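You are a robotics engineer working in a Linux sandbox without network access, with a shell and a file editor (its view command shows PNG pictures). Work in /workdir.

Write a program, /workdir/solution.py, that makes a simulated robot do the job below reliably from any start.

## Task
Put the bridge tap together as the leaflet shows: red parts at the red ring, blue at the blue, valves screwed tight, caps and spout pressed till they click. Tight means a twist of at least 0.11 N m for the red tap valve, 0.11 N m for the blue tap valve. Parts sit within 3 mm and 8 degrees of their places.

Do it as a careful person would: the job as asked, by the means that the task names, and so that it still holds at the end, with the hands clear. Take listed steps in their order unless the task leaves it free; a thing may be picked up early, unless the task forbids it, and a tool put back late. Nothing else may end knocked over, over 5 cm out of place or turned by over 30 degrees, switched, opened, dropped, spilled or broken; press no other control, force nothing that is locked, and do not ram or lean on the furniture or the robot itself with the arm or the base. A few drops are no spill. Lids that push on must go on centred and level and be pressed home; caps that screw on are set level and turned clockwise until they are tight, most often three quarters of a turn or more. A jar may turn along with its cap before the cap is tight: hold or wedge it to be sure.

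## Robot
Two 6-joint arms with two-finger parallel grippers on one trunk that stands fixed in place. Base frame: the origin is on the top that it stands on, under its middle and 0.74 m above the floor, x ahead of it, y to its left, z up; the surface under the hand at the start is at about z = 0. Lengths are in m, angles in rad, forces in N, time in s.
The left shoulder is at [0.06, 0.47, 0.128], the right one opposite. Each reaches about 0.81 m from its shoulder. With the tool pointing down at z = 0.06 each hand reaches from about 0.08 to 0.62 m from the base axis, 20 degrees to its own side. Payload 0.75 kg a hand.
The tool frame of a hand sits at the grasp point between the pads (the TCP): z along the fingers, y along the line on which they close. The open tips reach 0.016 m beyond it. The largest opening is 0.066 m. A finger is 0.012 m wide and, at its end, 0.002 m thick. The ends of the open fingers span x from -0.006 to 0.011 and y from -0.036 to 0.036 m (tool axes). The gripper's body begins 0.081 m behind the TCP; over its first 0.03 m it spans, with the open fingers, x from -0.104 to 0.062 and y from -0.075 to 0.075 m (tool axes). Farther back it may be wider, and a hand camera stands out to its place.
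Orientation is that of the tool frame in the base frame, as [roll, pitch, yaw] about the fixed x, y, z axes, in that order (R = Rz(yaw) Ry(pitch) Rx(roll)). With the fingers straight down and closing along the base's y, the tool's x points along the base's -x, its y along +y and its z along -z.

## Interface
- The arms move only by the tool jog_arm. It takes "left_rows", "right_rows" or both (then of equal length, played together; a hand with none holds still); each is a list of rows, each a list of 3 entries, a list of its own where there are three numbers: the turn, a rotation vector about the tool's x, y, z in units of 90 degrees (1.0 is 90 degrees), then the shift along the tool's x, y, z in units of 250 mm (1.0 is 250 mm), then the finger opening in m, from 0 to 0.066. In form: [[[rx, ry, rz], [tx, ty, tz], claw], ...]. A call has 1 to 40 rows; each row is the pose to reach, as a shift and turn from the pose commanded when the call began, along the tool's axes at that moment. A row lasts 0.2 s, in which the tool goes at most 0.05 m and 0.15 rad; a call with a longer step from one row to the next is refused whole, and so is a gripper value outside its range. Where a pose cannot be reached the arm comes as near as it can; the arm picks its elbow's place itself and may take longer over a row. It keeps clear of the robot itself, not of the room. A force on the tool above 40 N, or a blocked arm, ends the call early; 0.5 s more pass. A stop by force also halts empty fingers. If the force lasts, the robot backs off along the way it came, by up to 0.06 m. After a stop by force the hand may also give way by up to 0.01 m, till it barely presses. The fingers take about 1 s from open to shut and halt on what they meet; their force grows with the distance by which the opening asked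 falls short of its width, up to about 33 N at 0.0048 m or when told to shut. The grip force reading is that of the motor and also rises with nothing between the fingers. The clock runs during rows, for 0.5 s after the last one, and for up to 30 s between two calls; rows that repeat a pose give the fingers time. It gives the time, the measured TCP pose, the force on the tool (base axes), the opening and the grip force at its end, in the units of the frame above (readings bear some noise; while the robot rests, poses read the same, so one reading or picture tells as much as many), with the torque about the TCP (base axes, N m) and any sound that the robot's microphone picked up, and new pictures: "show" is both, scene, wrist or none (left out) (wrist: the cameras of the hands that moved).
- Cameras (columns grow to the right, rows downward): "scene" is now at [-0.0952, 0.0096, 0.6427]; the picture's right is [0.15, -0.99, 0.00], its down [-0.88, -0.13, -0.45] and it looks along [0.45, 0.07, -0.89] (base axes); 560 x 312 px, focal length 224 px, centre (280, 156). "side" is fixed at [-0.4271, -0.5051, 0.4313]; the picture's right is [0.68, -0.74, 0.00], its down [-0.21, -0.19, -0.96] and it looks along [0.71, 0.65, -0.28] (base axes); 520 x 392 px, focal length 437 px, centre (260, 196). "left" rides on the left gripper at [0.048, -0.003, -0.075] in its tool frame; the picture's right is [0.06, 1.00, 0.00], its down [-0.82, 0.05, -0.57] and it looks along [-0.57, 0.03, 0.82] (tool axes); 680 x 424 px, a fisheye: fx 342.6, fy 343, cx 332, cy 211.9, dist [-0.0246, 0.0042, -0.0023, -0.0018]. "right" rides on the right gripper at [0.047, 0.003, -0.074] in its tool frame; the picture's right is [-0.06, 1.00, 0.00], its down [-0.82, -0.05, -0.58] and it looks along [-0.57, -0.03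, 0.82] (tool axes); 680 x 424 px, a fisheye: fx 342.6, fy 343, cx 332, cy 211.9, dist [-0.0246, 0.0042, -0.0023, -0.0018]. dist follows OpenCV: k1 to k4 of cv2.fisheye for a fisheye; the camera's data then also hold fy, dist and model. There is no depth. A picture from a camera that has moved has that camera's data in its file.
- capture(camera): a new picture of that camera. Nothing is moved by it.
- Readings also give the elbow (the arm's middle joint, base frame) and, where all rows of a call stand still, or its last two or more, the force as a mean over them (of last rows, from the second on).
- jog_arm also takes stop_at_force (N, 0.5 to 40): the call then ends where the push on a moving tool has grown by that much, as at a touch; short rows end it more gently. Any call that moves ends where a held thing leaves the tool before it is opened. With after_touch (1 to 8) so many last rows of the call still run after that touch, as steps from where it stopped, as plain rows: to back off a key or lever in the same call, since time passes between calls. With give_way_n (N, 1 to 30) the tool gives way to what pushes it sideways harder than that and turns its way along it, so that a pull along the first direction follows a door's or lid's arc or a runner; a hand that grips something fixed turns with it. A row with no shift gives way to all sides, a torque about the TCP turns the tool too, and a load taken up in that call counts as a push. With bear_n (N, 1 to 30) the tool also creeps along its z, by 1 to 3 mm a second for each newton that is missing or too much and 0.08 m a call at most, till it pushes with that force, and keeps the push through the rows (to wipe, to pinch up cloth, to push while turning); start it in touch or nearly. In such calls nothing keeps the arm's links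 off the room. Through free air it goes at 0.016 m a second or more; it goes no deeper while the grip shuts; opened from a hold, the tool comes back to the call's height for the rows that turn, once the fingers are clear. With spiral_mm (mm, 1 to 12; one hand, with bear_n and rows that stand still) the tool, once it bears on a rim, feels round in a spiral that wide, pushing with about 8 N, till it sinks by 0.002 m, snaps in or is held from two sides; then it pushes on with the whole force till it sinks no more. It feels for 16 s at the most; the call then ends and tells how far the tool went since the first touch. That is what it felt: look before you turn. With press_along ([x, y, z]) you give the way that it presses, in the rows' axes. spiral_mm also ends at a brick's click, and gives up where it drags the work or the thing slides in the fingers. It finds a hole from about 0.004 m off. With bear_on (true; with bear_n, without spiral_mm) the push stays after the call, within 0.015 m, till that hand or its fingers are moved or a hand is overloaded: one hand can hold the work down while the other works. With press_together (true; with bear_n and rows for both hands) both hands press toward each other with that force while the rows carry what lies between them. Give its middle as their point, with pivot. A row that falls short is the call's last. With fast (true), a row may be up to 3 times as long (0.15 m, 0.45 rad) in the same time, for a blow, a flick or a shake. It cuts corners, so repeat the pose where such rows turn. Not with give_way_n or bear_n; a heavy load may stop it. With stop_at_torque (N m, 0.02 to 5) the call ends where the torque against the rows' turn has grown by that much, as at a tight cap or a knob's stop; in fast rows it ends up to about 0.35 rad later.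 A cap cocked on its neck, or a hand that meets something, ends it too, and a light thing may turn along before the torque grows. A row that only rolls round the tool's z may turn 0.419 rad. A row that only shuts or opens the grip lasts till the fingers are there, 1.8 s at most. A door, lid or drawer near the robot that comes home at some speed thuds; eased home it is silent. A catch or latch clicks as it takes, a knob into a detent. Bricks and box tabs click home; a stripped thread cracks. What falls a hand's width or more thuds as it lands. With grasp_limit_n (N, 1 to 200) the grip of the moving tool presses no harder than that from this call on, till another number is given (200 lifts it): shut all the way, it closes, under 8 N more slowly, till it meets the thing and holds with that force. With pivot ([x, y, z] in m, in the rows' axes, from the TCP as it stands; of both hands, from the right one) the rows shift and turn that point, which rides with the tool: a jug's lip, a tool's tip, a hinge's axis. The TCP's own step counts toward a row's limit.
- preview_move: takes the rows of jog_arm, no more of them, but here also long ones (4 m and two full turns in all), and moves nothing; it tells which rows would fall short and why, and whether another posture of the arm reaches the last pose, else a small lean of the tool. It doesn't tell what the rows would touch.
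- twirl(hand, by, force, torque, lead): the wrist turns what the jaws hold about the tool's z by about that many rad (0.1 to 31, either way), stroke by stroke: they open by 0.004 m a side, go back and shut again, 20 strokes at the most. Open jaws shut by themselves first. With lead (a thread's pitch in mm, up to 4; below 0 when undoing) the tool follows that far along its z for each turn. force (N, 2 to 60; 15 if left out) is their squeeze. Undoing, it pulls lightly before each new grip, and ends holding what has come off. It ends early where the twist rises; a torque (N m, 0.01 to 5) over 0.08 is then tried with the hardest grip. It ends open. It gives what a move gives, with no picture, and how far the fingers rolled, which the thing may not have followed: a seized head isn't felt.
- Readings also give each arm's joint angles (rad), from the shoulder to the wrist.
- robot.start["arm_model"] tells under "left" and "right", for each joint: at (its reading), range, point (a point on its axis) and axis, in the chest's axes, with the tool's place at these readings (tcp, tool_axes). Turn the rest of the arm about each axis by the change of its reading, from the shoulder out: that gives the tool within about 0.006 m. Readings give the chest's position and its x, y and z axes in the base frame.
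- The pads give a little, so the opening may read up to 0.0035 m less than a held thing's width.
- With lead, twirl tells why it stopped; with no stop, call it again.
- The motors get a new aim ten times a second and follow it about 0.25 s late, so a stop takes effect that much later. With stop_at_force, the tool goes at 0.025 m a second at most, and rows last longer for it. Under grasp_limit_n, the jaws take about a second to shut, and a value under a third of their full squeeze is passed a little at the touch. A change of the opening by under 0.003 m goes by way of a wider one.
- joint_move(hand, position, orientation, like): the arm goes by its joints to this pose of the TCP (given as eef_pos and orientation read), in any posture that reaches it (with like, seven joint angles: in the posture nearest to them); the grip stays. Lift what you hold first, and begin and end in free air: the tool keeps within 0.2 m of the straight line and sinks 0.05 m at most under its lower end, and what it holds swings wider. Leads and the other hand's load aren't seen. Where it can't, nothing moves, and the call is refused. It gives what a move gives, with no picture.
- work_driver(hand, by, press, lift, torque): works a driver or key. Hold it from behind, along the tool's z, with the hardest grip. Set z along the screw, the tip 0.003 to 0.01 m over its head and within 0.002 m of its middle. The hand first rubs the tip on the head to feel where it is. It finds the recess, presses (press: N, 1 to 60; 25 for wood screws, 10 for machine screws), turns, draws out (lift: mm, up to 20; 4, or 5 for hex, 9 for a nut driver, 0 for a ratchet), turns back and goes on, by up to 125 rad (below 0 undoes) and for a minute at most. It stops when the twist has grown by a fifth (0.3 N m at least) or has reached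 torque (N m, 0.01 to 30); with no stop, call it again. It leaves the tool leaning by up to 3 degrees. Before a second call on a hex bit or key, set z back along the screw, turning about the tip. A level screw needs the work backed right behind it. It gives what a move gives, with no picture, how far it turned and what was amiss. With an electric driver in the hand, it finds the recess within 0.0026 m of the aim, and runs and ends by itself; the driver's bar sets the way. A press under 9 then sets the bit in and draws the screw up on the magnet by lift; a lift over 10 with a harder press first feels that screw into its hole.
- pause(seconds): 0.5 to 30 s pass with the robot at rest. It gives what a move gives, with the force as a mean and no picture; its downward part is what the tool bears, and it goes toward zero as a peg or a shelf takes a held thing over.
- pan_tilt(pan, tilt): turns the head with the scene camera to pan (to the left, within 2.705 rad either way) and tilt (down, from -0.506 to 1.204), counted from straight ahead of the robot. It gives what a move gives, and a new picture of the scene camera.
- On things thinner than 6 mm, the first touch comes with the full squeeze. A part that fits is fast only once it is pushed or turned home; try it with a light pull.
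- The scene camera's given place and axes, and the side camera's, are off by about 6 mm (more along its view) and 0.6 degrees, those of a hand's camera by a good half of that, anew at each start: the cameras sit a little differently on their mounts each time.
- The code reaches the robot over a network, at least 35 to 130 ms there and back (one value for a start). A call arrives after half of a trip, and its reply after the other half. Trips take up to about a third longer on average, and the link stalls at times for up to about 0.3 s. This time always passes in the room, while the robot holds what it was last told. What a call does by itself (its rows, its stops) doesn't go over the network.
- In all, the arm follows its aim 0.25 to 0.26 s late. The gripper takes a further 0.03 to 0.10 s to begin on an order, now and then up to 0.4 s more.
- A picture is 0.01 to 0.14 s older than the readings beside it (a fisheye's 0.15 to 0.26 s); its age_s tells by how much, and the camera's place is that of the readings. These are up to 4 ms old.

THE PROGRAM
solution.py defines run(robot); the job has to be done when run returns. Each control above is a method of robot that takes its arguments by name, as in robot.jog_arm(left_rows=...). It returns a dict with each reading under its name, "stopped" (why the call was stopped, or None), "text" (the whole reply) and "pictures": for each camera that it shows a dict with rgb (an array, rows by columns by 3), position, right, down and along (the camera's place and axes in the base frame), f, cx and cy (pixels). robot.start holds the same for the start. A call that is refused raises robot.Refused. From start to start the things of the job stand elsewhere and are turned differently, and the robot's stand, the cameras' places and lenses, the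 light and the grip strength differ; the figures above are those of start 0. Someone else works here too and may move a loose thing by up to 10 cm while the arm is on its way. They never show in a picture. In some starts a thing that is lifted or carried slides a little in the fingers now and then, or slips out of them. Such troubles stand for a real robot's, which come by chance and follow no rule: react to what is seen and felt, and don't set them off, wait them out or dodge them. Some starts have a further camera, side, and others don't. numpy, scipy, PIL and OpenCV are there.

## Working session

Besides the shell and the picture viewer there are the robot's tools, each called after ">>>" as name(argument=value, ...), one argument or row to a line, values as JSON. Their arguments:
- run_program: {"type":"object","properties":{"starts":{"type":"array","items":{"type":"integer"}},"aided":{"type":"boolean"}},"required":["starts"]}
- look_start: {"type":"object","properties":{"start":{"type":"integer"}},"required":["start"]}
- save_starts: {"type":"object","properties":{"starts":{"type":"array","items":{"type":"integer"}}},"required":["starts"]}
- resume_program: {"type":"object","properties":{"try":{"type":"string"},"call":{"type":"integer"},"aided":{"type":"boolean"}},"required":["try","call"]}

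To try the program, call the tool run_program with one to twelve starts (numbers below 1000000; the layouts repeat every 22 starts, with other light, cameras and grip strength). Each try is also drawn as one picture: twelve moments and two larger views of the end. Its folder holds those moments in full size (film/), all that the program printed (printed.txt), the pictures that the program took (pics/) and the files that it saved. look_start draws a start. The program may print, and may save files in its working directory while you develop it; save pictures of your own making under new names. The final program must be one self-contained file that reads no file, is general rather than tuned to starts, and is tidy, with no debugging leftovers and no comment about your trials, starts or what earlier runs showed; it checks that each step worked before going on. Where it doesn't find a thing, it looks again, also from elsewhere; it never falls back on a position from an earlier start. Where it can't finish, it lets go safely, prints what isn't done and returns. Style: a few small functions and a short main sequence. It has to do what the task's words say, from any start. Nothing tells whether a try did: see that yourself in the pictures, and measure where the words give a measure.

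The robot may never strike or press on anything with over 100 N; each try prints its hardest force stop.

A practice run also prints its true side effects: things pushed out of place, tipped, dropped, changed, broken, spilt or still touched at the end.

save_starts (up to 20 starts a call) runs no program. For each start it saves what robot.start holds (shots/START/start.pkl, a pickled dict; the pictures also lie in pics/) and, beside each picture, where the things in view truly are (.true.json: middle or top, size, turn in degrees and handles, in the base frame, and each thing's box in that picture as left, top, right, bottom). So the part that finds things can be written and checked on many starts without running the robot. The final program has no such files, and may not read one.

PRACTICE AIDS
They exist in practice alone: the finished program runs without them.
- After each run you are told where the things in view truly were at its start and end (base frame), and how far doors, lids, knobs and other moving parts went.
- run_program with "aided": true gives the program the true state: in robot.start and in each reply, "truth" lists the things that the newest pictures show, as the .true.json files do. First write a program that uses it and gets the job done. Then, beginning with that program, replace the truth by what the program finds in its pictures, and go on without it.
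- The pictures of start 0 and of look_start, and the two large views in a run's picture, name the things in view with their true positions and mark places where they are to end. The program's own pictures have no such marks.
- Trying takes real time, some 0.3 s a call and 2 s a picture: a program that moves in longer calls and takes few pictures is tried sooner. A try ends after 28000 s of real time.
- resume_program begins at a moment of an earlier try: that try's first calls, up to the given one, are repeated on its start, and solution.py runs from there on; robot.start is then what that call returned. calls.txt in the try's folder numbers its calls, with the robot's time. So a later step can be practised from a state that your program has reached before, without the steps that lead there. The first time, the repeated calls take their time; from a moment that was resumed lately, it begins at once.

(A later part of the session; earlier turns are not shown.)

>>> run_program(
  starts=[195,196,197,198,199,200,201,202,203,204,205],
)

```text
start 195: the program ran to its end; ended at 1200 s after 509 calls; force stops 0; side effects: none; picture: runs/057_start195/film.png
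truly, at the start (base frame, m): bridge tap body middle [0.244, 0.063, 0.047], turned -33.0 degrees; valve shroud middle [0.346, 0.377, 0.022], turned 76.0 degrees; cross head middle [0.251, 0.477, 0.019], turned 130.0 degrees; valve shroud middle [0.49, 0.448, 0.018], turned -55.0 degrees; cross head middle [0.094, 0.321, 0.01], turned 112.0 degrees; red tap valve middle [0.462, 0.375, 0.05], turned 104.0 degrees; red index cap middle [0.266, -0.139, 0.017], turned 151.0 degrees; blue tap valve middle [0.449, 0.26, 0.05], turned 158.0 degrees; blue index cap middle [0.478, -0.218, 0.009], turned -58.0 degrees; swan neck spout middle [0.336, -0.27, 0.102], turned -90.0 degrees; bridge tap parts board middle [0.325, 0.375, 0.021], turned -90.0 degrees; bridge tap parts board middle [0.295, -0.23, 0.05], turned -90.0 degrees; bridge tap leaflet middle [0.622, 0.078, 0.133], turned -89.0 degrees
truly, at the end (base frame, m): bridge tap body middle [0.244, 0.064, 0.047], turned -33.0 degrees; valve shroud middle [0.181, 0.103, 0.099], turned 72.0 degrees; cross head middle [0.307, 0.022, 0.122], turned 147.0 degrees; valve shroud middle [0.308, 0.022, 0.099], turned -55.0 degrees; cross head middle [0.181, 0.104, 0.122], turned 58.0 degrees; red tap valve middle [0.181, 0.104, 0.099], turned 101.0 degrees; red index cap middle [0.181, 0.104, 0.14], turned 148.0 degrees; blue tap valve middle [0.307, 0.023, 0.099], turned 148.0 degrees; blue index cap middle [0.307, 0.023, 0.14], turned -13.0 degrees; swan neck spout middle [0.216, 0.018, 0.157], turned -32.0 degrees; bridge tap parts board middle [0.325, 0.375, 0.021], turned -90.0 degrees; brown spares box left lid wing middle [0.439, -0.609, 0.002], turned to 0.0 degrees (shut 90.0, open 0.0); bridge tap parts board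 middle [0.295, -0.231, 0.05], turned -90.0 degrees; brown spares box tuck flap middle [0.56, -0.518, 0.002], turned to -0.0 degrees (shut 90.0, open 0.0); brown spares box left back ear middle [0.425, -0.708, 0.002], turned to 0.0 degrees (shut 90.0, open 0.0); brown spares box lid middle [0.56, -0.611, 0.002], turned to -0.0 degrees (shut 90.0, open 0.0)
truly, parts that move: brown spares box left lid wing turns from 90 (shut) to 0 (open) degrees: 0 at the start, 0 to 0 on the way, 0 at the end; brown spares box tuck flap turns from 90 (shut) to 0 (open) degrees: -0 at the start, -0 to -0 on the way, -0 at the end; brown spares box left back ear turns from 90 (shut) to 0 (open) degrees: 0 at the start, 0 to 0 on the way, 0 at the end; brown spares box lid turns from 90 (shut) to 0 (open) degrees: -0 at the start, -0 to -0 on the way, -0 at the end
Trouble: the shroud is no longer where it was.
The tap is together.

start 196: the program ran to its end; ended at 1139 s after 470 calls; force stops 0; side effects: none; picture: runs/057_start196/film.png
truly, at the start (base frame, m): bridge tap body middle [0.23, -0.033, 0.047], turned 176.0 degrees; valve shroud middle [0.205, 0.357, 0.022], turned 130.0 degrees; cross head middle [0.087, 0.331, 0.01], turned 119.0 degrees; valve shroud middle [0.26, 0.106, 0.013], turned -108.0 degrees; cross head middle [0.163, 0.115, 0.01], turned -155.0 degrees; red tap valve middle [0.306, 0.424, 0.05], turned -77.0 degrees; red index cap middle [0.174, -0.2, 0.017], turned -33.0 degrees; blue tap valve middle [0.318, 0.275, 0.052], turned -16.0 degrees; blue index cap middle [0.412, -0.111, 0.008], turned -116.0 degrees; swan neck spout middle [0.304, -0.337, 0.102], turned -92.0 degrees; bridge tap parts board middle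 [0.275, 0.325, 0.021], turned -90.0 degrees; bridge tap parts board middle [0.264, -0.295, 0.05], turned -92.0 degrees; bridge tap leaflet middle [0.577, -0.015, 0.133], turned -84.0 degrees
truly, at the end (base frame, m): bridge tap body middle [0.229, -0.036, 0.047], turned 176.0 degrees; valve shroud middle [0.304, -0.041, 0.099], turned -24.0 degrees; cross head middle [0.304, -0.041, 0.122], turned -4.0 degrees; valve shroud middle [0.154, -0.031, 0.099], turned -127.0 degrees; cross head middle [0.154, -0.031, 0.122], turned -95.0 degrees; red tap valve middle [0.304, -0.041, 0.099], turned -113.0 degrees; red index cap middle [0.304, -0.041, 0.14], turned -67.0 degrees; blue tap valve middle [0.154, -0.03, 0.099], turned -66.0 degrees; blue index cap middle [0.154, -0.03, 0.14], turned -135.0 degrees; swan neck spout middle [0.232, 0.018, 0.157], turned 176.0 degrees; bridge tap parts board middle [0.275, 0.325, 0.021], turned -90.0 degrees; bridge tap parts board middle [0.264, -0.295, 0.05], turned -92.0 degrees; brown spares box left lid wing middle [0.389, -0.659, 0.002], turned to 0.0 degrees (shut 90.0, open 0.0); brown spares box tuck flap middle [0.51, -0.568, 0.002], turned to -0.0 degrees (shut 90.0, open 0.0); brown spares box lid middle [0.51, -0.661, 0.002], turned to -0.0 degrees (shut 90.0, open 0.0); brown spares box left back ear middle [0.375, -0.758, 0.002], turned to 0.0 degrees (shut 90.0, open 0.0)
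truly, parts that move: brown spares box left lid wing turns from 90 (shut) to 0 (open) degrees: 0 at the start, 0 to 0 on the way, 0 at the end; brown spares box tuck flap turns from 90 (shut) to 0 (open) degrees: -0 at the start, -0 to -0 on the way, -0 at the end; brown spares box lid turns from 90 (shut) to 0 (open) degrees: -0 at the start, -0 to -0 on the way, -0 at the end; brown spares box left back ear turns from 90 (shut) to 0 (open) degrees: 0 at the start, 0 to 0 on the way, 0 at the end
The tap is together.

start 197: the program ran to its end; ended at 1173 s after 529 calls; force stops 0; side effects: none; picture: runs/057_start197/film.png
truly, at the start (base frame, m): bridge tap body middle [0.249, -0.028, 0.047], turned 80.0 degrees; valve shroud middle [0.406, 0.064, 0.013], turned 141.0 degrees; cross head middle [0.333, 0.429, 0.01], turned 37.0 degrees; valve shroud middle [0.05, 0.192, 0.013], turned -130.0 degrees; cross head middle [0.202, 0.376, 0.019], turned 87.0 degrees; red tap valve middle [0.452, 0.325, 0.05], turned -67.0 degrees; red index cap middle [0.168, -0.219, 0.017], turned -37.0 degrees; blue tap valve middle [0.425, 0.127, 0.041], turned 119.0 degrees; blue index cap middle [0.319, -0.224, 0.017], turned 57.0 degrees; swan neck spout middle [0.327, -0.36, 0.102], turned -89.0 degrees; bridge tap parts board middle [0.325, 0.275, 0.021], turned -90.0 degrees; bridge tap leaflet middle [0.588, -0.089, 0.133], turned -96.0 degrees; bridge tap parts board middle [0.285, -0.32, 0.05], turned -89.0 degrees
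truly, at the end (base frame, m): bridge tap body middle [0.25, -0.03, 0.047], turned 79.0 degrees; valve shroud middle [0.235, -0.105, 0.099], turned 81.0 degrees; cross head middle [0.264, 0.043, 0.122], turned -12.0 degrees; valve shroud middle [0.265, 0.042, 0.099], turned -123.0 degrees; cross head middle [0.235, -0.103, 0.122], turned 78.0 degrees; red tap valve middle [0.235, -0.104, 0.099], turned -142.0 degrees; red index cap middle [0.235, -0.104, 0.14], turned -49.0 degrees; blue tap valve middle [0.264, 0.043, 0.099], turned 108.0 degrees; blue index cap middle [0.264, 0.043, 0.14], turned 48.0 degrees; swan neck spout middle [0.302, -0.04, 0.157], turned 80.0 degrees; bridge tap parts board middle [0.285, -0.32, 0.05], turned -89.0 degrees; bridge tap parts board middle [0.325, 0.275, 0.021], turned -90.0 degrees; brown spares box left lid wing middle [0.439, -0.709, 0.002], turned to 0.0 degrees (shut 90.0, open 0.0); brown spares box tuck flap middle [0.56, -0.618, 0.002], turned to -0.0 degrees (shut 90.0, open 0.0)
truly, parts that move: brown spares box left lid wing turns from 90 (shut) to 0 (open) degrees: 0 at the start, 0 to 0 on the way, 0 at the end; brown spares box tuck flap turns from 90 (shut) to 0 (open) degrees: -0 at the start, -0 to -0 on the way, -0 at the end; brown spares box lid turns from 90 (shut) to 0 (open) degrees: -0 at the start, -0 to -0 on the way, -0 at the end
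The tap is together.

start 198: the program ran to its end; ended at 1118 s after 454 calls; force stops 0; side effects: none; picture: runs/057_start198/film.png
truly, at the start (base frame, m): bridge tap body middle [0.146, 0.053, 0.047], turned -87.0 degrees; valve shroud middle [0.224, 0.405, 0.022], turned -171.0 degrees; cross head middle [0.395, 0.165, 0.01], turned -121.0 degrees; valve shroud middle [0.309, 0.101, 0.013], turned 78.0 degrees; cross head middle [0.239, 0.546, 0.01], turned 67.0 degrees; red tap valve middle [0.463, 0.338, 0.05], turned 130.0 degrees; red index cap middle [0.273, -0.093, 0.008], turned 113.0 degrees; blue tap valve middle [0.324, 0.258, 0.05], turned 72.0 degrees; blue index cap middle [0.346, -0.204, 0.017], turned 106.0 degrees; swan neck spout middle [0.325, -0.292, 0.102], turned -87.0 degrees; bridge tap parts board middle [0.325, 0.375, 0.021], turned -90.0 degrees; bridge tap parts board middle [0.281, -0.254, 0.05], turned -87.0 degrees; bridge tap leaflet middle [0.607, 0.0, 0.133], turned -90.0 degrees
truly, at the end (base frame, m): bridge tap body middle [0.145, 0.055, 0.047], turned -87.0 degrees; valve shroud middle [0.141, 0.131, 0.099], turned -154.0 degrees; cross head middle [0.149, -0.021, 0.122], turned -87.0 degrees; valve shroud middle [0.15, -0.02, 0.099], turned 82.0 degrees; cross head middle [0.141, 0.13, 0.122], turned 3.0 degrees; red tap valve middle [0.141, 0.13, 0.099], turned 120.0 degrees; red index cap middle [0.141, 0.13, 0.14], turned 101.0 degrees; blue tap valve middle [0.149, -0.02, 0.099], turned 56.0 degrees; blue index cap middle [0.149, -0.02, 0.14], turned -176.0 degrees; swan neck spout middle [0.092, 0.052, 0.157], turned -87.0 degrees; bridge tap parts board middle [0.325, 0.375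, 0.021], turned -90.0 degrees; brown spares box left lid wing middle [0.439, -0.609, 0.002], turned to 0.0 degrees (shut 90.0, open 0.0); bridge tap parts board middle [0.281, -0.254, 0.05], turned -87.0 degrees; brown spares box tuck flap middle [0.56, -0.518, 0.002], turned to -0.0 degrees (shut 90.0, open 0.0); brown spares box left back ear middle [0.425, -0.708, 0.002], turned to 0.0 degrees (shut 90.0, open 0.0); brown spares box lid middle [0.56, -0.611, 0.002], turned to -0.0 degrees (shut 90.0, open 0.0)
truly, parts that move: brown spares box left lid wing turns from 90 (shut) to 0 (open) degrees: 0 at the start, 0 to 0 on the way, 0 at the end; brown spares box left back ear turns from 90 (shut) to 0 (open) degrees: 0 at the start, 0 to 0 on the way, 0 at the end; brown spares box lid turns from 90 (shut) to 0 (open) degrees: -0 at the start, -0 to -0 on the way, -0 at the end; brown spares box tuck flap turns from 90 (shut) to 0 (open) degrees: -0 at the start, -0 to -0 on the way, -0 at the end
The tap is together.

start 199: the program ran to its end; ended at 1189 s after 518 calls; force stops 0; side effects: none; picture: runs/057_start199/film.png
truly, at the start (base frame, m): bridge tap body middle [0.284, -0.045, 0.047], turned -171.0 degrees; valve shroud middle [0.19, 0.162, 0.022], turned 102.0 degrees; cross head middle [0.143, 0.286, 0.01], turned 166.0 degrees; valve shroud middle [0.314, 0.445, 0.013], turned 138.0 degrees; cross head middle [0.486, 0.315, 0.011], turned 35.0 degrees; red tap valve middle [0.329, 0.217, 0.05], turned -141.0 degrees; red index cap middle [0.291, -0.3, 0.017], turned -66.0 degrees; blue tap valve middle [0.331, 0.158, 0.05], turned -176.0 degrees; blue index cap middle [0.422, -0.313, 0.017], turned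 -176.0 degrees; swan neck spout middle [0.332, -0.372, 0.102], turned -102.0 degrees; bridge tap parts board middle [0.299, -0.324, 0.05], turned -102.0 degrees; bridge tap parts board middle [0.325, 0.275, 0.021], turned -90.0 degrees; bridge tap leaflet middle [0.623, -0.093, 0.133], turned -88.0 degrees
truly, at the end (base frame, m): bridge tap body middle [0.283, -0.05, 0.047], turned -170.0 degrees; valve shroud middle [0.357, -0.038, 0.099], turned 94.0 degrees; cross head middle [0.356, -0.038, 0.122], turned 99.0 degrees; valve shroud middle [0.209, -0.063, 0.099], turned 78.0 degrees; cross head middle [0.209, -0.062, 0.122], turned 9.0 degrees; red tap valve middle [0.357, -0.037, 0.099], turned -175.0 degrees; red index cap middle [0.357, -0.037, 0.14], turned 62.0 degrees; blue tap valve middle [0.209, -0.062, 0.099], turned 175.0 degrees; blue index cap middle [0.209, -0.062, 0.14], turned 133.0 degrees; swan neck spout middle [0.274, 0.003, 0.157], turned -170.0 degrees; bridge tap parts board middle [0.299, -0.324, 0.05], turned -102.0 degrees; bridge tap parts board middle [0.324, 0.275, 0.021], turned -90.0 degrees; brown spares box left lid wing middle [0.439, -0.709, 0.002], turned to 0.0 degrees (shut 90.0, open 0.0); brown spares box tuck flap middle [0.56, -0.618, 0.002], turned to -0.0 degrees (shut 90.0, open 0.0)
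truly, parts that move: brown spares box left lid wing turns from 90 (shut) to 0 (open) degrees: 0 at the start, 0 to 0 on the way, 0 at the end; brown spares box tuck flap turns from 90 (shut) to 0 (open) degrees: -0 at the start, -0 to -0 on the way, -0 at the end; brown spares box lid turns from 90 (shut) to 0 (open) degrees: -0 at the start, -0 to -0 on the way, -0 at the end
The tap is together.

start 200: the program ran to its end; ended at 1160 s after 495 calls; force stops 0; side effects: none; picture: runs/057_start200/film.png
truly, at the start (base frame, m): bridge tap body middle [0.278, -0.064, 0.047], turned -24.0 degrees; valve shroud middle [0.387, 0.389, 0.022], turned -14.0 degrees; cross head middle [0.195, 0.296, 0.019], turned 119.0 degrees; valve shroud middle [0.22, 0.383, 0.022], turned 16.0 degrees; cross head middle [0.558, 0.324, 0.01], turned -26.0 degrees; red tap valve middle [0.473, 0.216, 0.05], turned 40.0 degrees; red index cap middle [0.256, -0.309, 0.017], turned -169.0 degrees; blue tap valve middle [0.425, 0.128, 0.041], turned 41.0 degrees; blue index cap middle [0.331, -0.239, 0.017], turned 148.0 degrees; swan neck spout middle [0.367, -0.375, 0.102], turned -90.0 degrees; bridge tap parts board middle [0.325, 0.275, 0.021], turned -90.0 degrees; bridge tap parts board middle [0.325, -0.335, 0.05], turned -90.0 degrees; bridge tap leaflet middle [0.606, -0.061, 0.133], turned -84.0 degrees
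truly, at the end (base frame, m): bridge tap body middle [0.275, -0.068, 0.047], turned -24.0 degrees; valve shroud middle [0.207, -0.038, 0.099], turned -35.0 degrees; cross head middle [0.344, -0.097, 0.122], turned -24.0 degrees; valve shroud middle [0.344, -0.098, 0.099], turned 97.0 degrees; cross head middle [0.206, -0.038, 0.122], turned -113.0 degrees; red tap valve middle [0.206, -0.038, 0.099], turned 1.0 degrees; red index cap middle [0.206, -0.038, 0.14], turned -164.0 degrees; blue tap valve middle [0.344, -0.098, 0.099], turned -12.0 degrees; blue index cap middle [0.344, -0.098, 0.14], turned 139.0 degrees; swan neck spout middle [0.254, -0.117, 0.157], turned -24.0 degrees; bridge tap parts board middle [0.325, -0.335, 0.05], turned -90.0 degrees; bridge tap parts board middle [0.325, 0.275, 0.021], turned -90.0 degrees; brown spares box left lid wing middle [0.439, -0.709, 0.002], turned to 0.0 degrees (shut 90.0, open 0.0); brown spares box tuck flap middle [0.56, -0.618, 0.002], turned to -0.0 degrees (shut 90.0, open 0.0); brown spares box lid middle [0.56, -0.711, 0.002], turned to -0.0 degrees (shut 90.0, open 0.0)
truly, parts that move: brown spares box left lid wing turns from 90 (shut) to 0 (open) degrees: 0 at the start, 0 to 0 on the way, 0 at the end; brown spares box tuck flap turns from 90 (shut) to 0 (open) degrees: -0 at the start, -0 to -0 on the way, -0 at the end; brown spares box lid turns from 90 (shut) to 0 (open) degrees: -0 at the start, -0 to -0 on the way, -0 at the end
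The tap is together.

start 201: the program ran to its end; ended at 1147 s after 485 calls; force stops 0; side effects: none; picture: runs/057_start201/film.png
truly, at the start (base frame, m): bridge tap body middle [0.274, 0.048, 0.047], turned -2.0 degrees; valve shroud middle [0.411, 0.17, 0.013], turned 93.0 degrees; cross head middle [0.332, 0.358, 0.019], turned -30.0 degrees; valve shroud middle [0.299, 0.179, 0.013], turned 154.0 degrees; cross head middle [0.137, 0.203, 0.01], turned 50.0 degrees; red tap valve middle [0.501, 0.413, 0.041], turned 144.0 degrees; red index cap middle [0.168, -0.145, 0.017], turned -165.0 degrees; blue tap valve middle [0.372, 0.276, 0.053], turned -99.0 degrees; blue index cap middle [0.467, -0.109, 0.008], turned 167.0 degrees; swan neck spout middle [0.292, -0.262, 0.102], turned -84.0 degrees; bridge tap parts board middle [0.325, 0.375, 0.021], turned -90.0 degrees; bridge tap parts board middle [0.246, -0.227, 0.05], turned -84.0 degrees; bridge tap leaflet middle [0.623, 0.064, 0.133], turned -93.0 degrees
truly, at the end (base frame, m): bridge tap body middle [0.278, 0.048, 0.047], turned -5.0 degrees; valve shroud middle [0.353, 0.04, 0.099], turned 88.0 degrees; cross head middle [0.203, 0.053, 0.122], turned -5.0 degrees; valve shroud middle [0.204, 0.053, 0.099], turned 166.0 degrees; cross head middle [0.353, 0.041, 0.122], turned 85.0 degrees; red tap valve middle [0.203, 0.054, 0.099], turned 124.0 degrees; red index cap middle [0.203, 0.054, 0.14], turned 175.0 degrees; blue tap valve middle [0.353, 0.041, 0.099], turned 175.0 degrees; blue index cap middle [0.353, 0.041, 0.14], turned -141.0 degrees; swan neck spout middle [0.273, -0.006, 0.157], turned -5.0 degrees; bridge tap parts board middle [0.325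, 0.375, 0.021], turned -90.0 degrees; brown spares box left lid wing middle [0.439, -0.609, 0.002], turned to 0.0 degrees (shut 90.0, open 0.0); bridge tap parts board middle [0.246, -0.227, 0.05], turned -84.0 degrees; brown spares box tuck flap middle [0.56, -0.518, 0.002], turned to -0.0 degrees (shut 90.0, open 0.0); brown spares box left back ear middle [0.425, -0.708, 0.002], turned to 0.0 degrees (shut 90.0, open 0.0); brown spares box lid middle [0.56, -0.611, 0.002], turned to -0.0 degrees (shut 90.0, open 0.0)
truly, parts that move: brown spares box left lid wing turns from 90 (shut) to 0 (open) degrees: 0 at the start, 0 to 0 on the way, 0 at the end; brown spares box tuck flap turns from 90 (shut) to 0 (open) degrees: -0 at the start, -0 to -0 on the way, -0 at the end; brown spares box left back ear turns from 90 (shut) to 0 (open) degrees: 0 at the start, 0 to 0 on the way, 0 at the end; brown spares box lid turns from 90 (shut) to 0 (open) degrees: -0 at the start, -0 to -0 on the way, -0 at the end; brown spares box back wall turns from 90 (shut) to 0 (open) degrees: -0 at the start, -0 to -0 on the way, -0 at the end; brown spares box right lid wing turns from 90 (shut) to 0 (open) degrees: 0 at the start, 0 to 0 on the way, 0 at the end
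The tap is together.

start 202: the program ran to its end; ended at 1130 s after 490 calls; force stops 0; side effects: none; picture: runs/057_start202/film.png
truly, at the start (base frame, m): bridge tap body middle [0.275, -0.027, 0.047], turned -140.0 degrees; valve shroud middle [0.347, 0.3, 0.022], turned 61.0 degrees; cross head middle [0.514, 0.408, 0.01], turned 90.0 degrees; valve shroud middle [0.34, 0.187, 0.022], turned -15.0 degrees; cross head middle [0.163, 0.266, 0.014], turned -65.0 degrees; red tap valve middle [0.45, 0.255, 0.05], turned 88.0 degrees; red index cap middle [0.262, -0.218, 0.017], turned -66.0 degrees; blue tap valve middle [0.504, 0.214, 0.041], turned 36.0 degrees; blue index cap middle [0.36, -0.306, 0.017], turned 68.0 degrees; swan neck spout middle [0.338, -0.372, 0.102], turned -86.0 degrees; bridge tap parts board middle [0.325, 0.275, 0.021], turned -90.0 degrees; bridge tap parts board middle [0.294, -0.334, 0.05], turned -86.0 degrees; bridge tap leaflet middle [0.614, -0.061, 0.133], turned -81.0 degrees
truly, at the end (base frame, m): bridge tap body middle [0.274, -0.028, 0.047], turned -140.0 degrees; valve shroud middle [0.331, 0.02, 0.099], turned 26.0 degrees; cross head middle [0.217, -0.077, 0.122], turned 40.0 degrees; valve shroud middle [0.217, -0.077, 0.099], turned -51.0 degrees; cross head middle [0.331, 0.02, 0.122], turned 40.0 degrees; red tap valve middle [0.331, 0.021, 0.099], turned 54.0 degrees; red index cap middle [0.331, 0.021, 0.14], turned -115.0 degrees; blue tap valve middle [0.217, -0.076, 0.099], turned -16.0 degrees; blue index cap middle [0.217, -0.076, 0.14], turned 152.0 degrees; swan neck spout middle [0.24, 0.013, 0.157], turned -140.0 degrees; bridge tap parts board middle [0.294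, -0.335, 0.05], turned -87.0 degrees; bridge tap parts board middle [0.325, 0.275, 0.021], turned -90.0 degrees; brown spares box left lid wing middle [0.439, -0.709, 0.002], turned to 0.0 degrees (shut 90.0, open 0.0); brown spares box tuck flap middle [0.56, -0.618, 0.002], turned to -0.0 degrees (shut 90.0, open 0.0)
truly, parts that move: brown spares box left lid wing turns from 90 (shut) to 0 (open) degrees: 0 at the start, 0 to 0 on the way, 0 at the end; brown spares box tuck flap turns from 90 (shut) to 0 (open) degrees: -0 at the start, -0 to -0 on the way, -0 at the end; brown spares box lid turns from 90 (shut) to 0 (open) degrees: -0 at the start, -0 to -0 on the way, -0 at the end
Trouble: the fingers did not close well on the cap.
The tap is together.

start 203: the program ran to its end; ended at 1304 s after 544 calls; force stops 0; side effects: none; picture: runs/057_start203/film.png
truly, at the start (base frame, m): bridge tap body middle [0.256, -0.034, 0.047], turned -94.0 degrees; valve shroud middle [0.332, 0.195, 0.022], turned 139.0 degrees; cross head middle [0.318, 0.396, 0.019], turned -94.0 degrees; valve shroud middle [0.236, 0.358, 0.022], turned 162.0 degrees; cross head middle [0.236, 0.16, 0.019], turned 71.0 degrees; red tap valve middle [0.497, 0.277, 0.041], turned 138.0 degrees; red index cap middle [0.208, -0.213, 0.017], turned -41.0 degrees; blue tap valve middle [0.442, 0.105, 0.041], turned 167.0 degrees; blue index cap middle [0.437, -0.158, 0.008], turned 86.0 degrees; swan neck spout middle [0.329, -0.394, 0.102], turned -98.0 degrees; bridge tap parts board middle [0.325, 0.275, 0.021], turned -90.0 degrees; bridge tap leaflet middle [0.596, -0.036, 0.133], turned -87.0 degrees; bridge tap parts board middle [0.293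, -0.348, 0.05], turned -98.0 degrees
truly, at the end (base frame, m): bridge tap body middle [0.256, -0.035, 0.047], turned -94.0 degrees; valve shroud middle [0.251, -0.111, 0.099], turned 10.0 degrees; cross head middle [0.261, 0.039, 0.122], turned -4.0 degrees; valve shroud middle [0.261, 0.039, 0.099], turned 115.0 degrees; cross head middle [0.251, -0.109, 0.122], turned -5.0 degrees; red tap valve middle [0.261, 0.04, 0.099], turned 131.0 degrees; red index cap middle [0.261, 0.04, 0.14], turned -25.0 degrees; blue tap valve middle [0.251, -0.11, 0.099], turned 150.0 degrees; blue index cap middle [0.251, -0.11, 0.14], turned 82.0 degrees; swan neck spout middle [0.203, -0.031, 0.157], turned -94.0 degrees; bridge tap parts board middle [0.293, -0.348, 0.05], turned -98.0 degrees; bridge tap parts board middle [0.325, 0.275, 0.021], turned -90.0 degrees; brown spares box left lid wing middle [0.439, -0.709, 0.002], turned to 0.0 degrees (shut 90.0, open 0.0); brown spares box tuck flap middle [0.56, -0.618, 0.002], turned to -0.0 degrees (shut 90.0, open 0.0)
truly, parts that move: brown spares box left lid wing turns from 90 (shut) to 0 (open) degrees: 0 at the start, 0 to 0 on the way, 0 at the end; brown spares box tuck flap turns from 90 (shut) to 0 (open) degrees: -0 at the start, -0 to -0 on the way, -0 at the end; brown spares box lid turns from 90 (shut) to 0 (open) degrees: -0 at the start, -0 to -0 on the way, -0 at the end
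Trouble: the shroud is no longer where it was.
Trouble: the shroud is no longer where it was.
Trouble: the cross head has left the fingers.
Trouble: the fingers did not close well on the cross head.
The tap is together.

start 204: the program ran to its end; ended at 1253 s after 531 calls; force stops 0; side effects: none; picture: runs/057_start204/film.png
truly, at the start (base frame, m): bridge tap body middle [0.285, -0.012, 0.047], turned -93.0 degrees; valve shroud middle [0.443, 0.097, 0.013], turned 113.0 degrees; cross head middle [0.195, 0.269, 0.019], turned -68.0 degrees; valve shroud middle [0.104, 0.119, 0.013], turned 103.0 degrees; cross head middle [0.366, 0.447, 0.014], turned -129.0 degrees; red tap valve middle [0.379, 0.354, 0.054], turned -88.0 degrees; red index cap middle [0.267, -0.35, 0.017], turned 161.0 degrees; blue tap valve middle [0.434, 0.322, 0.05], turned -33.0 degrees; blue index cap middle [0.43, -0.307, 0.017], turned 5.0 degrees; swan neck spout middle [0.324, -0.399, 0.102], turned -97.0 degrees; bridge tap parts board middle [0.301, 0.306, 0.021], turned -88.0 degrees; bridge tap leaflet middle [0.599, -0.103, 0.133], turned -92.0 degrees; bridge tap parts board middle [0.287, -0.355, 0.05], turned -97.0 degrees
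truly, at the end (base frame, m): bridge tap body middle [0.283, -0.013, 0.047], turned -92.0 degrees; valve shroud middle [0.287, 0.062, 0.099], turned 125.0 degrees; cross head middle [0.28, -0.087, 0.122], turned 177.0 degrees; valve shroud middle [0.28, -0.086, 0.099], turned 85.0 degrees; cross head middle [0.286, 0.062, 0.122], turned -92.0 degrees; red tap valve middle [0.286, 0.062, 0.099], turned -107.0 degrees; red index cap middle [0.286, 0.062, 0.14], turned -35.0 degrees; blue tap valve middle [0.28, -0.087, 0.099], turned 39.0 degrees; blue index cap middle [0.28, -0.087, 0.14], turned 3.0 degrees; swan neck spout middle [0.229, -0.011, 0.157], turned -92.0 degrees; bridge tap parts board middle [0.287, -0.355, 0.05], turned -97.0 degrees; bridge tap parts board middle [0.301, 0.306, 0.021], turned -88.0 degrees; brown spares box left lid wing middle [0.439, -0.709, 0.002], turned to 0.0 degrees (shut 90.0, open 0.0); brown spares box tuck flap middle [0.56, -0.618, 0.002], turned to -0.0 degrees (shut 90.0, open 0.0)
truly, parts that move: brown spares box left lid wing turns from 90 (shut) to 0 (open) degrees: 0 at the start, 0 to 0 on the way, 0 at the end; brown spares box tuck flap turns from 90 (shut) to 0 (open) degrees: -0 at the start, -0 to -0 on the way, -0 at the end; brown spares box lid turns from 90 (shut) to 0 (open) degrees: -0 at the start, -0 to -0 on the way, -0 at the end; brown spares box left back ear turns from 90 (shut) to 0 (open) degrees: 0 at the start, 0 to 0 on the way, 0 at the end
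The tap is together.

start 205: the program ran to its end; ended at 1090 s after 444 calls; force stops 0; side effects: none; picture: runs/057_start205/film.png
truly, at the start (base frame, m): bridge tap body middle [0.213, 0.03, 0.047], turned 117.0 degrees; valve shroud middle [0.221, 0.482, 0.013], turned -63.0 degrees; cross head middle [0.293, 0.392, 0.019], turned -153.0 degrees; valve shroud middle [0.086, 0.282, 0.013], turned -162.0 degrees; cross head middle [0.505, 0.342, 0.01], turned 80.0 degrees; red tap valve middle [0.377, 0.429, 0.05], turned 36.0 degrees; red index cap middle [0.196, -0.354, 0.017], turned 122.0 degrees; blue tap valve middle [0.368, 0.259, 0.053], turned -14.0 degrees; blue index cap middle [0.353, -0.296, 0.017], turned 10.0 degrees; swan neck spout middle [0.339, -0.341, 0.102], turned -79.0 degrees; bridge tap parts board middle [0.325, 0.325, 0.021], turned -90.0 degrees; bridge tap parts board middle [0.29, -0.31, 0.05], turned -79.0 degrees; bridge tap leaflet middle [0.618, -0.026, 0.133], turned -95.0 degrees
truly, at the end (base frame, m): bridge tap body middle [0.212, 0.029, 0.047], turned 117.0 degrees; valve shroud middle [0.246, -0.039, 0.099], turned 33.0 degrees; cross head middle [0.179, 0.095, 0.122], turned -155.0 degrees; valve shroud middle [0.179, 0.095, 0.099], turned -165.0 degrees; cross head middle [0.247, -0.039, 0.122], turned 27.0 degrees; red tap valve middle [0.246, -0.038, 0.099], turned 16.0 degrees; red index cap middle [0.246, -0.038, 0.14], turned 44.0 degrees; blue tap valve middle [0.179, 0.095, 0.099], turned -48.0 degrees; blue index cap middle [0.179, 0.095, 0.14], turned 162.0 degrees; swan neck spout middle [0.26, 0.052, 0.157], turned 117.0 degrees; bridge tap parts board middle [0.325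, 0.325, 0.021], turned -90.0 degrees; bridge tap parts board middle [0.29, -0.31, 0.05], turned -79.0 degrees; brown spares box left lid wing middle [0.439, -0.659, 0.002], turned to 0.0 degrees (shut 90.0, open 0.0); brown spares box tuck flap middle [0.56, -0.568, 0.002], turned to -0.0 degrees (shut 90.0, open 0.0); brown spares box left back ear middle [0.425, -0.758, 0.002], turned to 0.0 degrees (shut 90.0, open 0.0); brown spares box lid middle [0.56, -0.661, 0.002], turned to -0.0 degrees (shut 90.0, open 0.0)
truly, parts that move: brown spares box left lid wing turns from 90 (shut) to 0 (open) degrees: 0 at the start, 0 to 0 on the way, 0 at the end; brown spares box tuck flap turns from 90 (shut) to 0 (open) degrees: -0 at the start, -0 to -0 on the way, -0 at the end; brown spares box left back ear turns from 90 (shut) to 0 (open) degrees: 0 at the start, 0 to 0 on the way, 0 at the end; brown spares box lid turns from 90 (shut) to 0 (open) degrees: -0 at the start, -0 to -0 on the way, -0 at the end
The tap is together.
```

View /workdir/runs/057_start203/film.png

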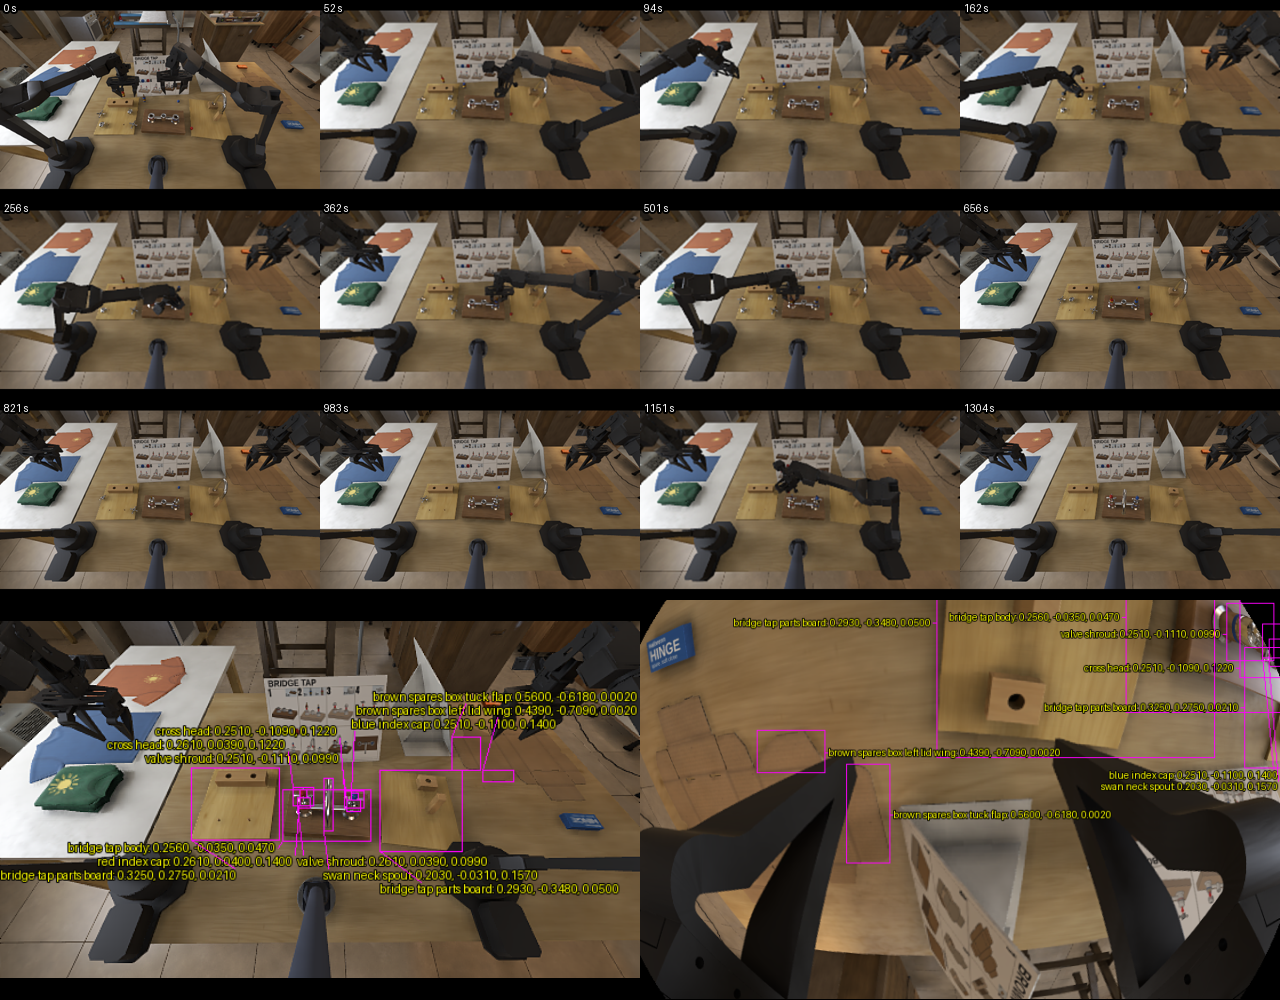

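```bash
cd /workdir && sed -n 1505,1655p solution.py; echo; grep -n -i "torque" runs/057_start203/calls.txt | cut -c1-260 | head -20; grep -n -i "click" solution.py
```

```text
    bench.travel(arm, raised(start, 0.05))
    start[:3, 3] = origin(see_body(bench, arm.look(), hexagon) @ hexagon)
    arm.line(raised(start, 0.02))
    arm.correct()
    arm.line(start, 0.01)
    return arm


def turn(arm, angle, pace, torque):
    """Turns the hand clockwise. Tells whether it met that torque on the way."""
    angles = np.linspace(0, angle, int(angle / pace) + 1)[1:]
    arm.follow(arm.goal + np.outer(angles, np.eye(6)[5]), stop_at_torque=torque)
    return "torque" in (arm.reply["stopped"] or "")


def centre_of_turn(poses):
    """Where the middle lines of the pads cross at two poses. Turning about any other point would drag the tap along."""
    return np.linalg.solve(poses[:, :2, 1], dot(poses[:, :2, 1], poses[:, :2, 3]))


def screw_tight(bench, valve, place):
    """Turns a valve by its hexagon, a third of a turn at a time, till it twice takes well over the twist asked for."""
    for height in (0.027, 0.023, 0.022):
        arm = reach_hexagon(bench, raised(place, height))
        start = arm.forward(arm.goal)
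        for _ in range(13):
            if abs(arm.grip(0) - VALVES.width) > 0.0025:
                break
            before = arm.pose
            valve.fast = turn(arm, STROKE, 0.13, 1.4 * TIGHT) and turn(arm, 0.3, 0.03, 1.8 * TIGHT)
            if not arm.sure:
                break
            start[:2, 3] = centre_of_turn(np.array([before, arm.pose]))
            arm.grip(VALVES.opening)
            arm.follow(arm.paced([arm.goal, arm.solve(start)]))
        let_go(arm)
        if valve.fast:
            return


def adjust(bench, part, seat):
    """Grips a part on its place, rights it, turns it toward its seat as far as one grip allows and presses it home."""
    kind, shares = part.kind, np.linspace(0, 1, 9)
    angle = difference(bench.body @ seat, part.pose)[5]
    costs = np.maximum.accumulate(grasp_costs(bench, part, part.pose @ about("z", shares * angle)), 1)
    costs += ((shares < 1) * (28 - 20 * shares))[:, None] + (kind.tilts / 0.6) ** 2
    index, stop, grasp = np.unravel_index(costs.argmin(), costs.shape)
    if costs.min() > 50:
        raise Trouble(f"no hand can take the {kind.name} where it sits")
    arm, grasp = bench.arms[index], kind.grasps[grasp]
    turns = about("z", eased(abs(angle) / 0.06) * shares[stop] * angle)
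    way = upright(take(bench, arm, part, grasp) @ inverse(grasp)) @ turns @ grasp
    free = raised(way, 0.01 * (kind is SPOUTS))  # clear of its catch
    for pull in (0, 0.004, 0.008):
        arm.line(raised(free[0], pull), 0.004)
        if kind is not SPOUTS or not arm.load.fast:
            break
    if arm.follow(arm.solve(free), stop_at_torque=0.3):
        press(arm, raised(way[-1], origin(bench.body @ seat - part.pose)[2]), shares[stop] < 1)
    bench.parts.append(dataclasses.replace(let_go(arm), pose=upright(part.pose) @ turns[-1]))
    return bench.parts[-1]


def measure(bench, part, seats):
    """Looks from two sides at a part on the tap. Gives the nearest of some seats and how far the part is off it."""
    arm, shape = min(bench.arms, key=lambda arm: length(origin(arm.pose) - part.middle)), part.kind.shape
    guess = seats[0] @ about("z", bearing((inverse(bench.body @ seats[0]) @ part.pose)[:, 0]))
    stances = [(guess @ frame(shape.middle), 0.09 + shape.size / 2, 0.5)] * 2
    if shape is SPOUT:
        stances = [AT_SOCKET, (guess @ ARCH[20], 0.09, 0.3), AT_SOCKET]
    fit = best_fit(views_of_tap(bench, arm, stances), shape, guess, (0.7, 0.7, 2.5, 1.5, 1.5, 5))
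    if fit.quality < 0.25 or origin(fit.pose - guess)[2] < -0.006:
        bench.distrust(part)
        raise Trouble(f"the {part.kind.name} is not seen on the tap")
    part.pose, misses = bench.body @ fit.pose, difference(fit.pose, seats)
    return seats[length(misses).argmin()], misses[length(misses).argmin()]


def install(bench, kind, colour, place):
    """Brings a part to its place, makes it fast, and checks that it sits right."""
    seats = raised(place, -0.006 * (kind is VALVES)) @ kind.seats[:1 if kind is SPOUTS else None]
    bench.mount((kind, colour))
    part = find(bench, kind, colour, place)[0]
    for attempt in range(7):
        if attempt == 4 and kind is not VALVES or not is_in(part.pose, bench.body @ seats[0], kind):
            part = bring(bench, kind, colour, place)
        if kind is VALVES:
            screw_tight(bench, part, place)
        seat, miss = measure(bench, part, seats)
        aligned = kind not in SQUARE or abs(miss[5]) < SQUARE[kind] + attempt * DEG / 4
        if aligned and miss[2] < 0.004 and (part.felt if kind in (SHROUDS, HEADS) else part.fast):
            part.pose = bench.body @ seat @ about("z", miss[5])
            return bench.mount((kind, colour), part)
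        if kind is not VALVES and is_in(part.pose, bench.body @ seat, kind):
            part = adjust(bench, part, seat if kind in SQUARE else seat @ about("z", miss[5]))
    bench.distrust(part)
    raise Trouble(f"the {kind.name} does not sit right on the tap")


# ---------------------------------------------------------------- the job

def unload(bench, arm):
    """Leaves the load in a seat that it has got into, or else on the bench."""
    load, kind, pose = arm.load, arm.load.kind, arm.pose @ arm.load.pose
    seats = [bench.body @ place @ kind.seats[0] for *_, place in STEPS]
    seat = min(seats, key=lambda seat: length(origin(seat - pose)))
    if arm.shut:  # it is lost, and may have dropped into the seat
        load.pose, load.felt = inverse(arm.pose) @ raised(pose, origin(seat - pose)[2]), False
    if is_in(arm.pose @ load.pose, seat, kind):
        bench.parts.append(let_go(arm))
    elif arm.shut:
        let_go(arm)
    else:
        put_aside(bench, arm)


def recover(bench):
    """Frees the hands, an empty one first."""
    for arm in sorted(bench.arms, key=lambda arm: bool(arm.load)):
        if arm.load:
            unload(bench, arm)
        elif arm.claw < OPEN and not np.allclose(arm.goal, PARKED):
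            let_go(arm)


def persist(bench, step, *details):
    """Does a step; after trouble it frees the hands, looks the bench over and tries again. Tells whether it worked."""
    for bench.failures in range(12):
        try:
            if bench.failures:
                recover(bench)
                survey(bench)
            step(bench, *details)
            return True
        except Exception as trouble:  # whatever went wrong, the hands must still be freed
            print(f"Trouble: {trouble}.")
    return False


STEPS = [(kind, colour, post) for kind in KINDS[:4] for colour, post in POSTS.items()] + [(SPOUTS, "middle", SOCKET)]
STEPS += [step for step in STEPS if step[0] is HEADS]  # a touch can turn a head, so both are checked again


def run(robot):
    bench = Bench(robot)
    get_ready(bench)
    left = list(itertools.dropwhile(lambda step: persist(bench, install, *step), STEPS))
    persist(bench, recover)
    persist(bench, Bench.park)
    names = dict.fromkeys(f"{colour} {kind.name}" for kind, colour, _ in left if (kind, colour) not in bench.mounted)
    print("Not done: " + ", ".join(names) if left else "The tap is together.")

274:                 turns=24, bite=4, recline=30, coloured=False, clicks=False):
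275:        self.name, self.shape, self.coloured, self.clicks = name, shape, coloured, clicks
295:            recline=50, coloured=True, clicks=True)
297:              bite=12, clicks=True)
306:    fast: bool = False  # screwed tight or clicked home
769:            if self.load and (sounds := re.findall("snap|click|pop", self.reply["text"])):
1300:    """Goes down in steps to a height over a goal, or till the load bears with some force or clicks.
1434:    """Presses the load home, unless a click would lock it askew. Gives the height over the goal at which it stays."""
1435:    end, force = (-0.006, 10) if not arm.load.kind.clicks else (0.004, 7) if askew else (-0.025, 22)
1448:    chances, drift, rim = np.ones(len(offsets)), 0, -np.inf if kind.clicks else 0.012
```

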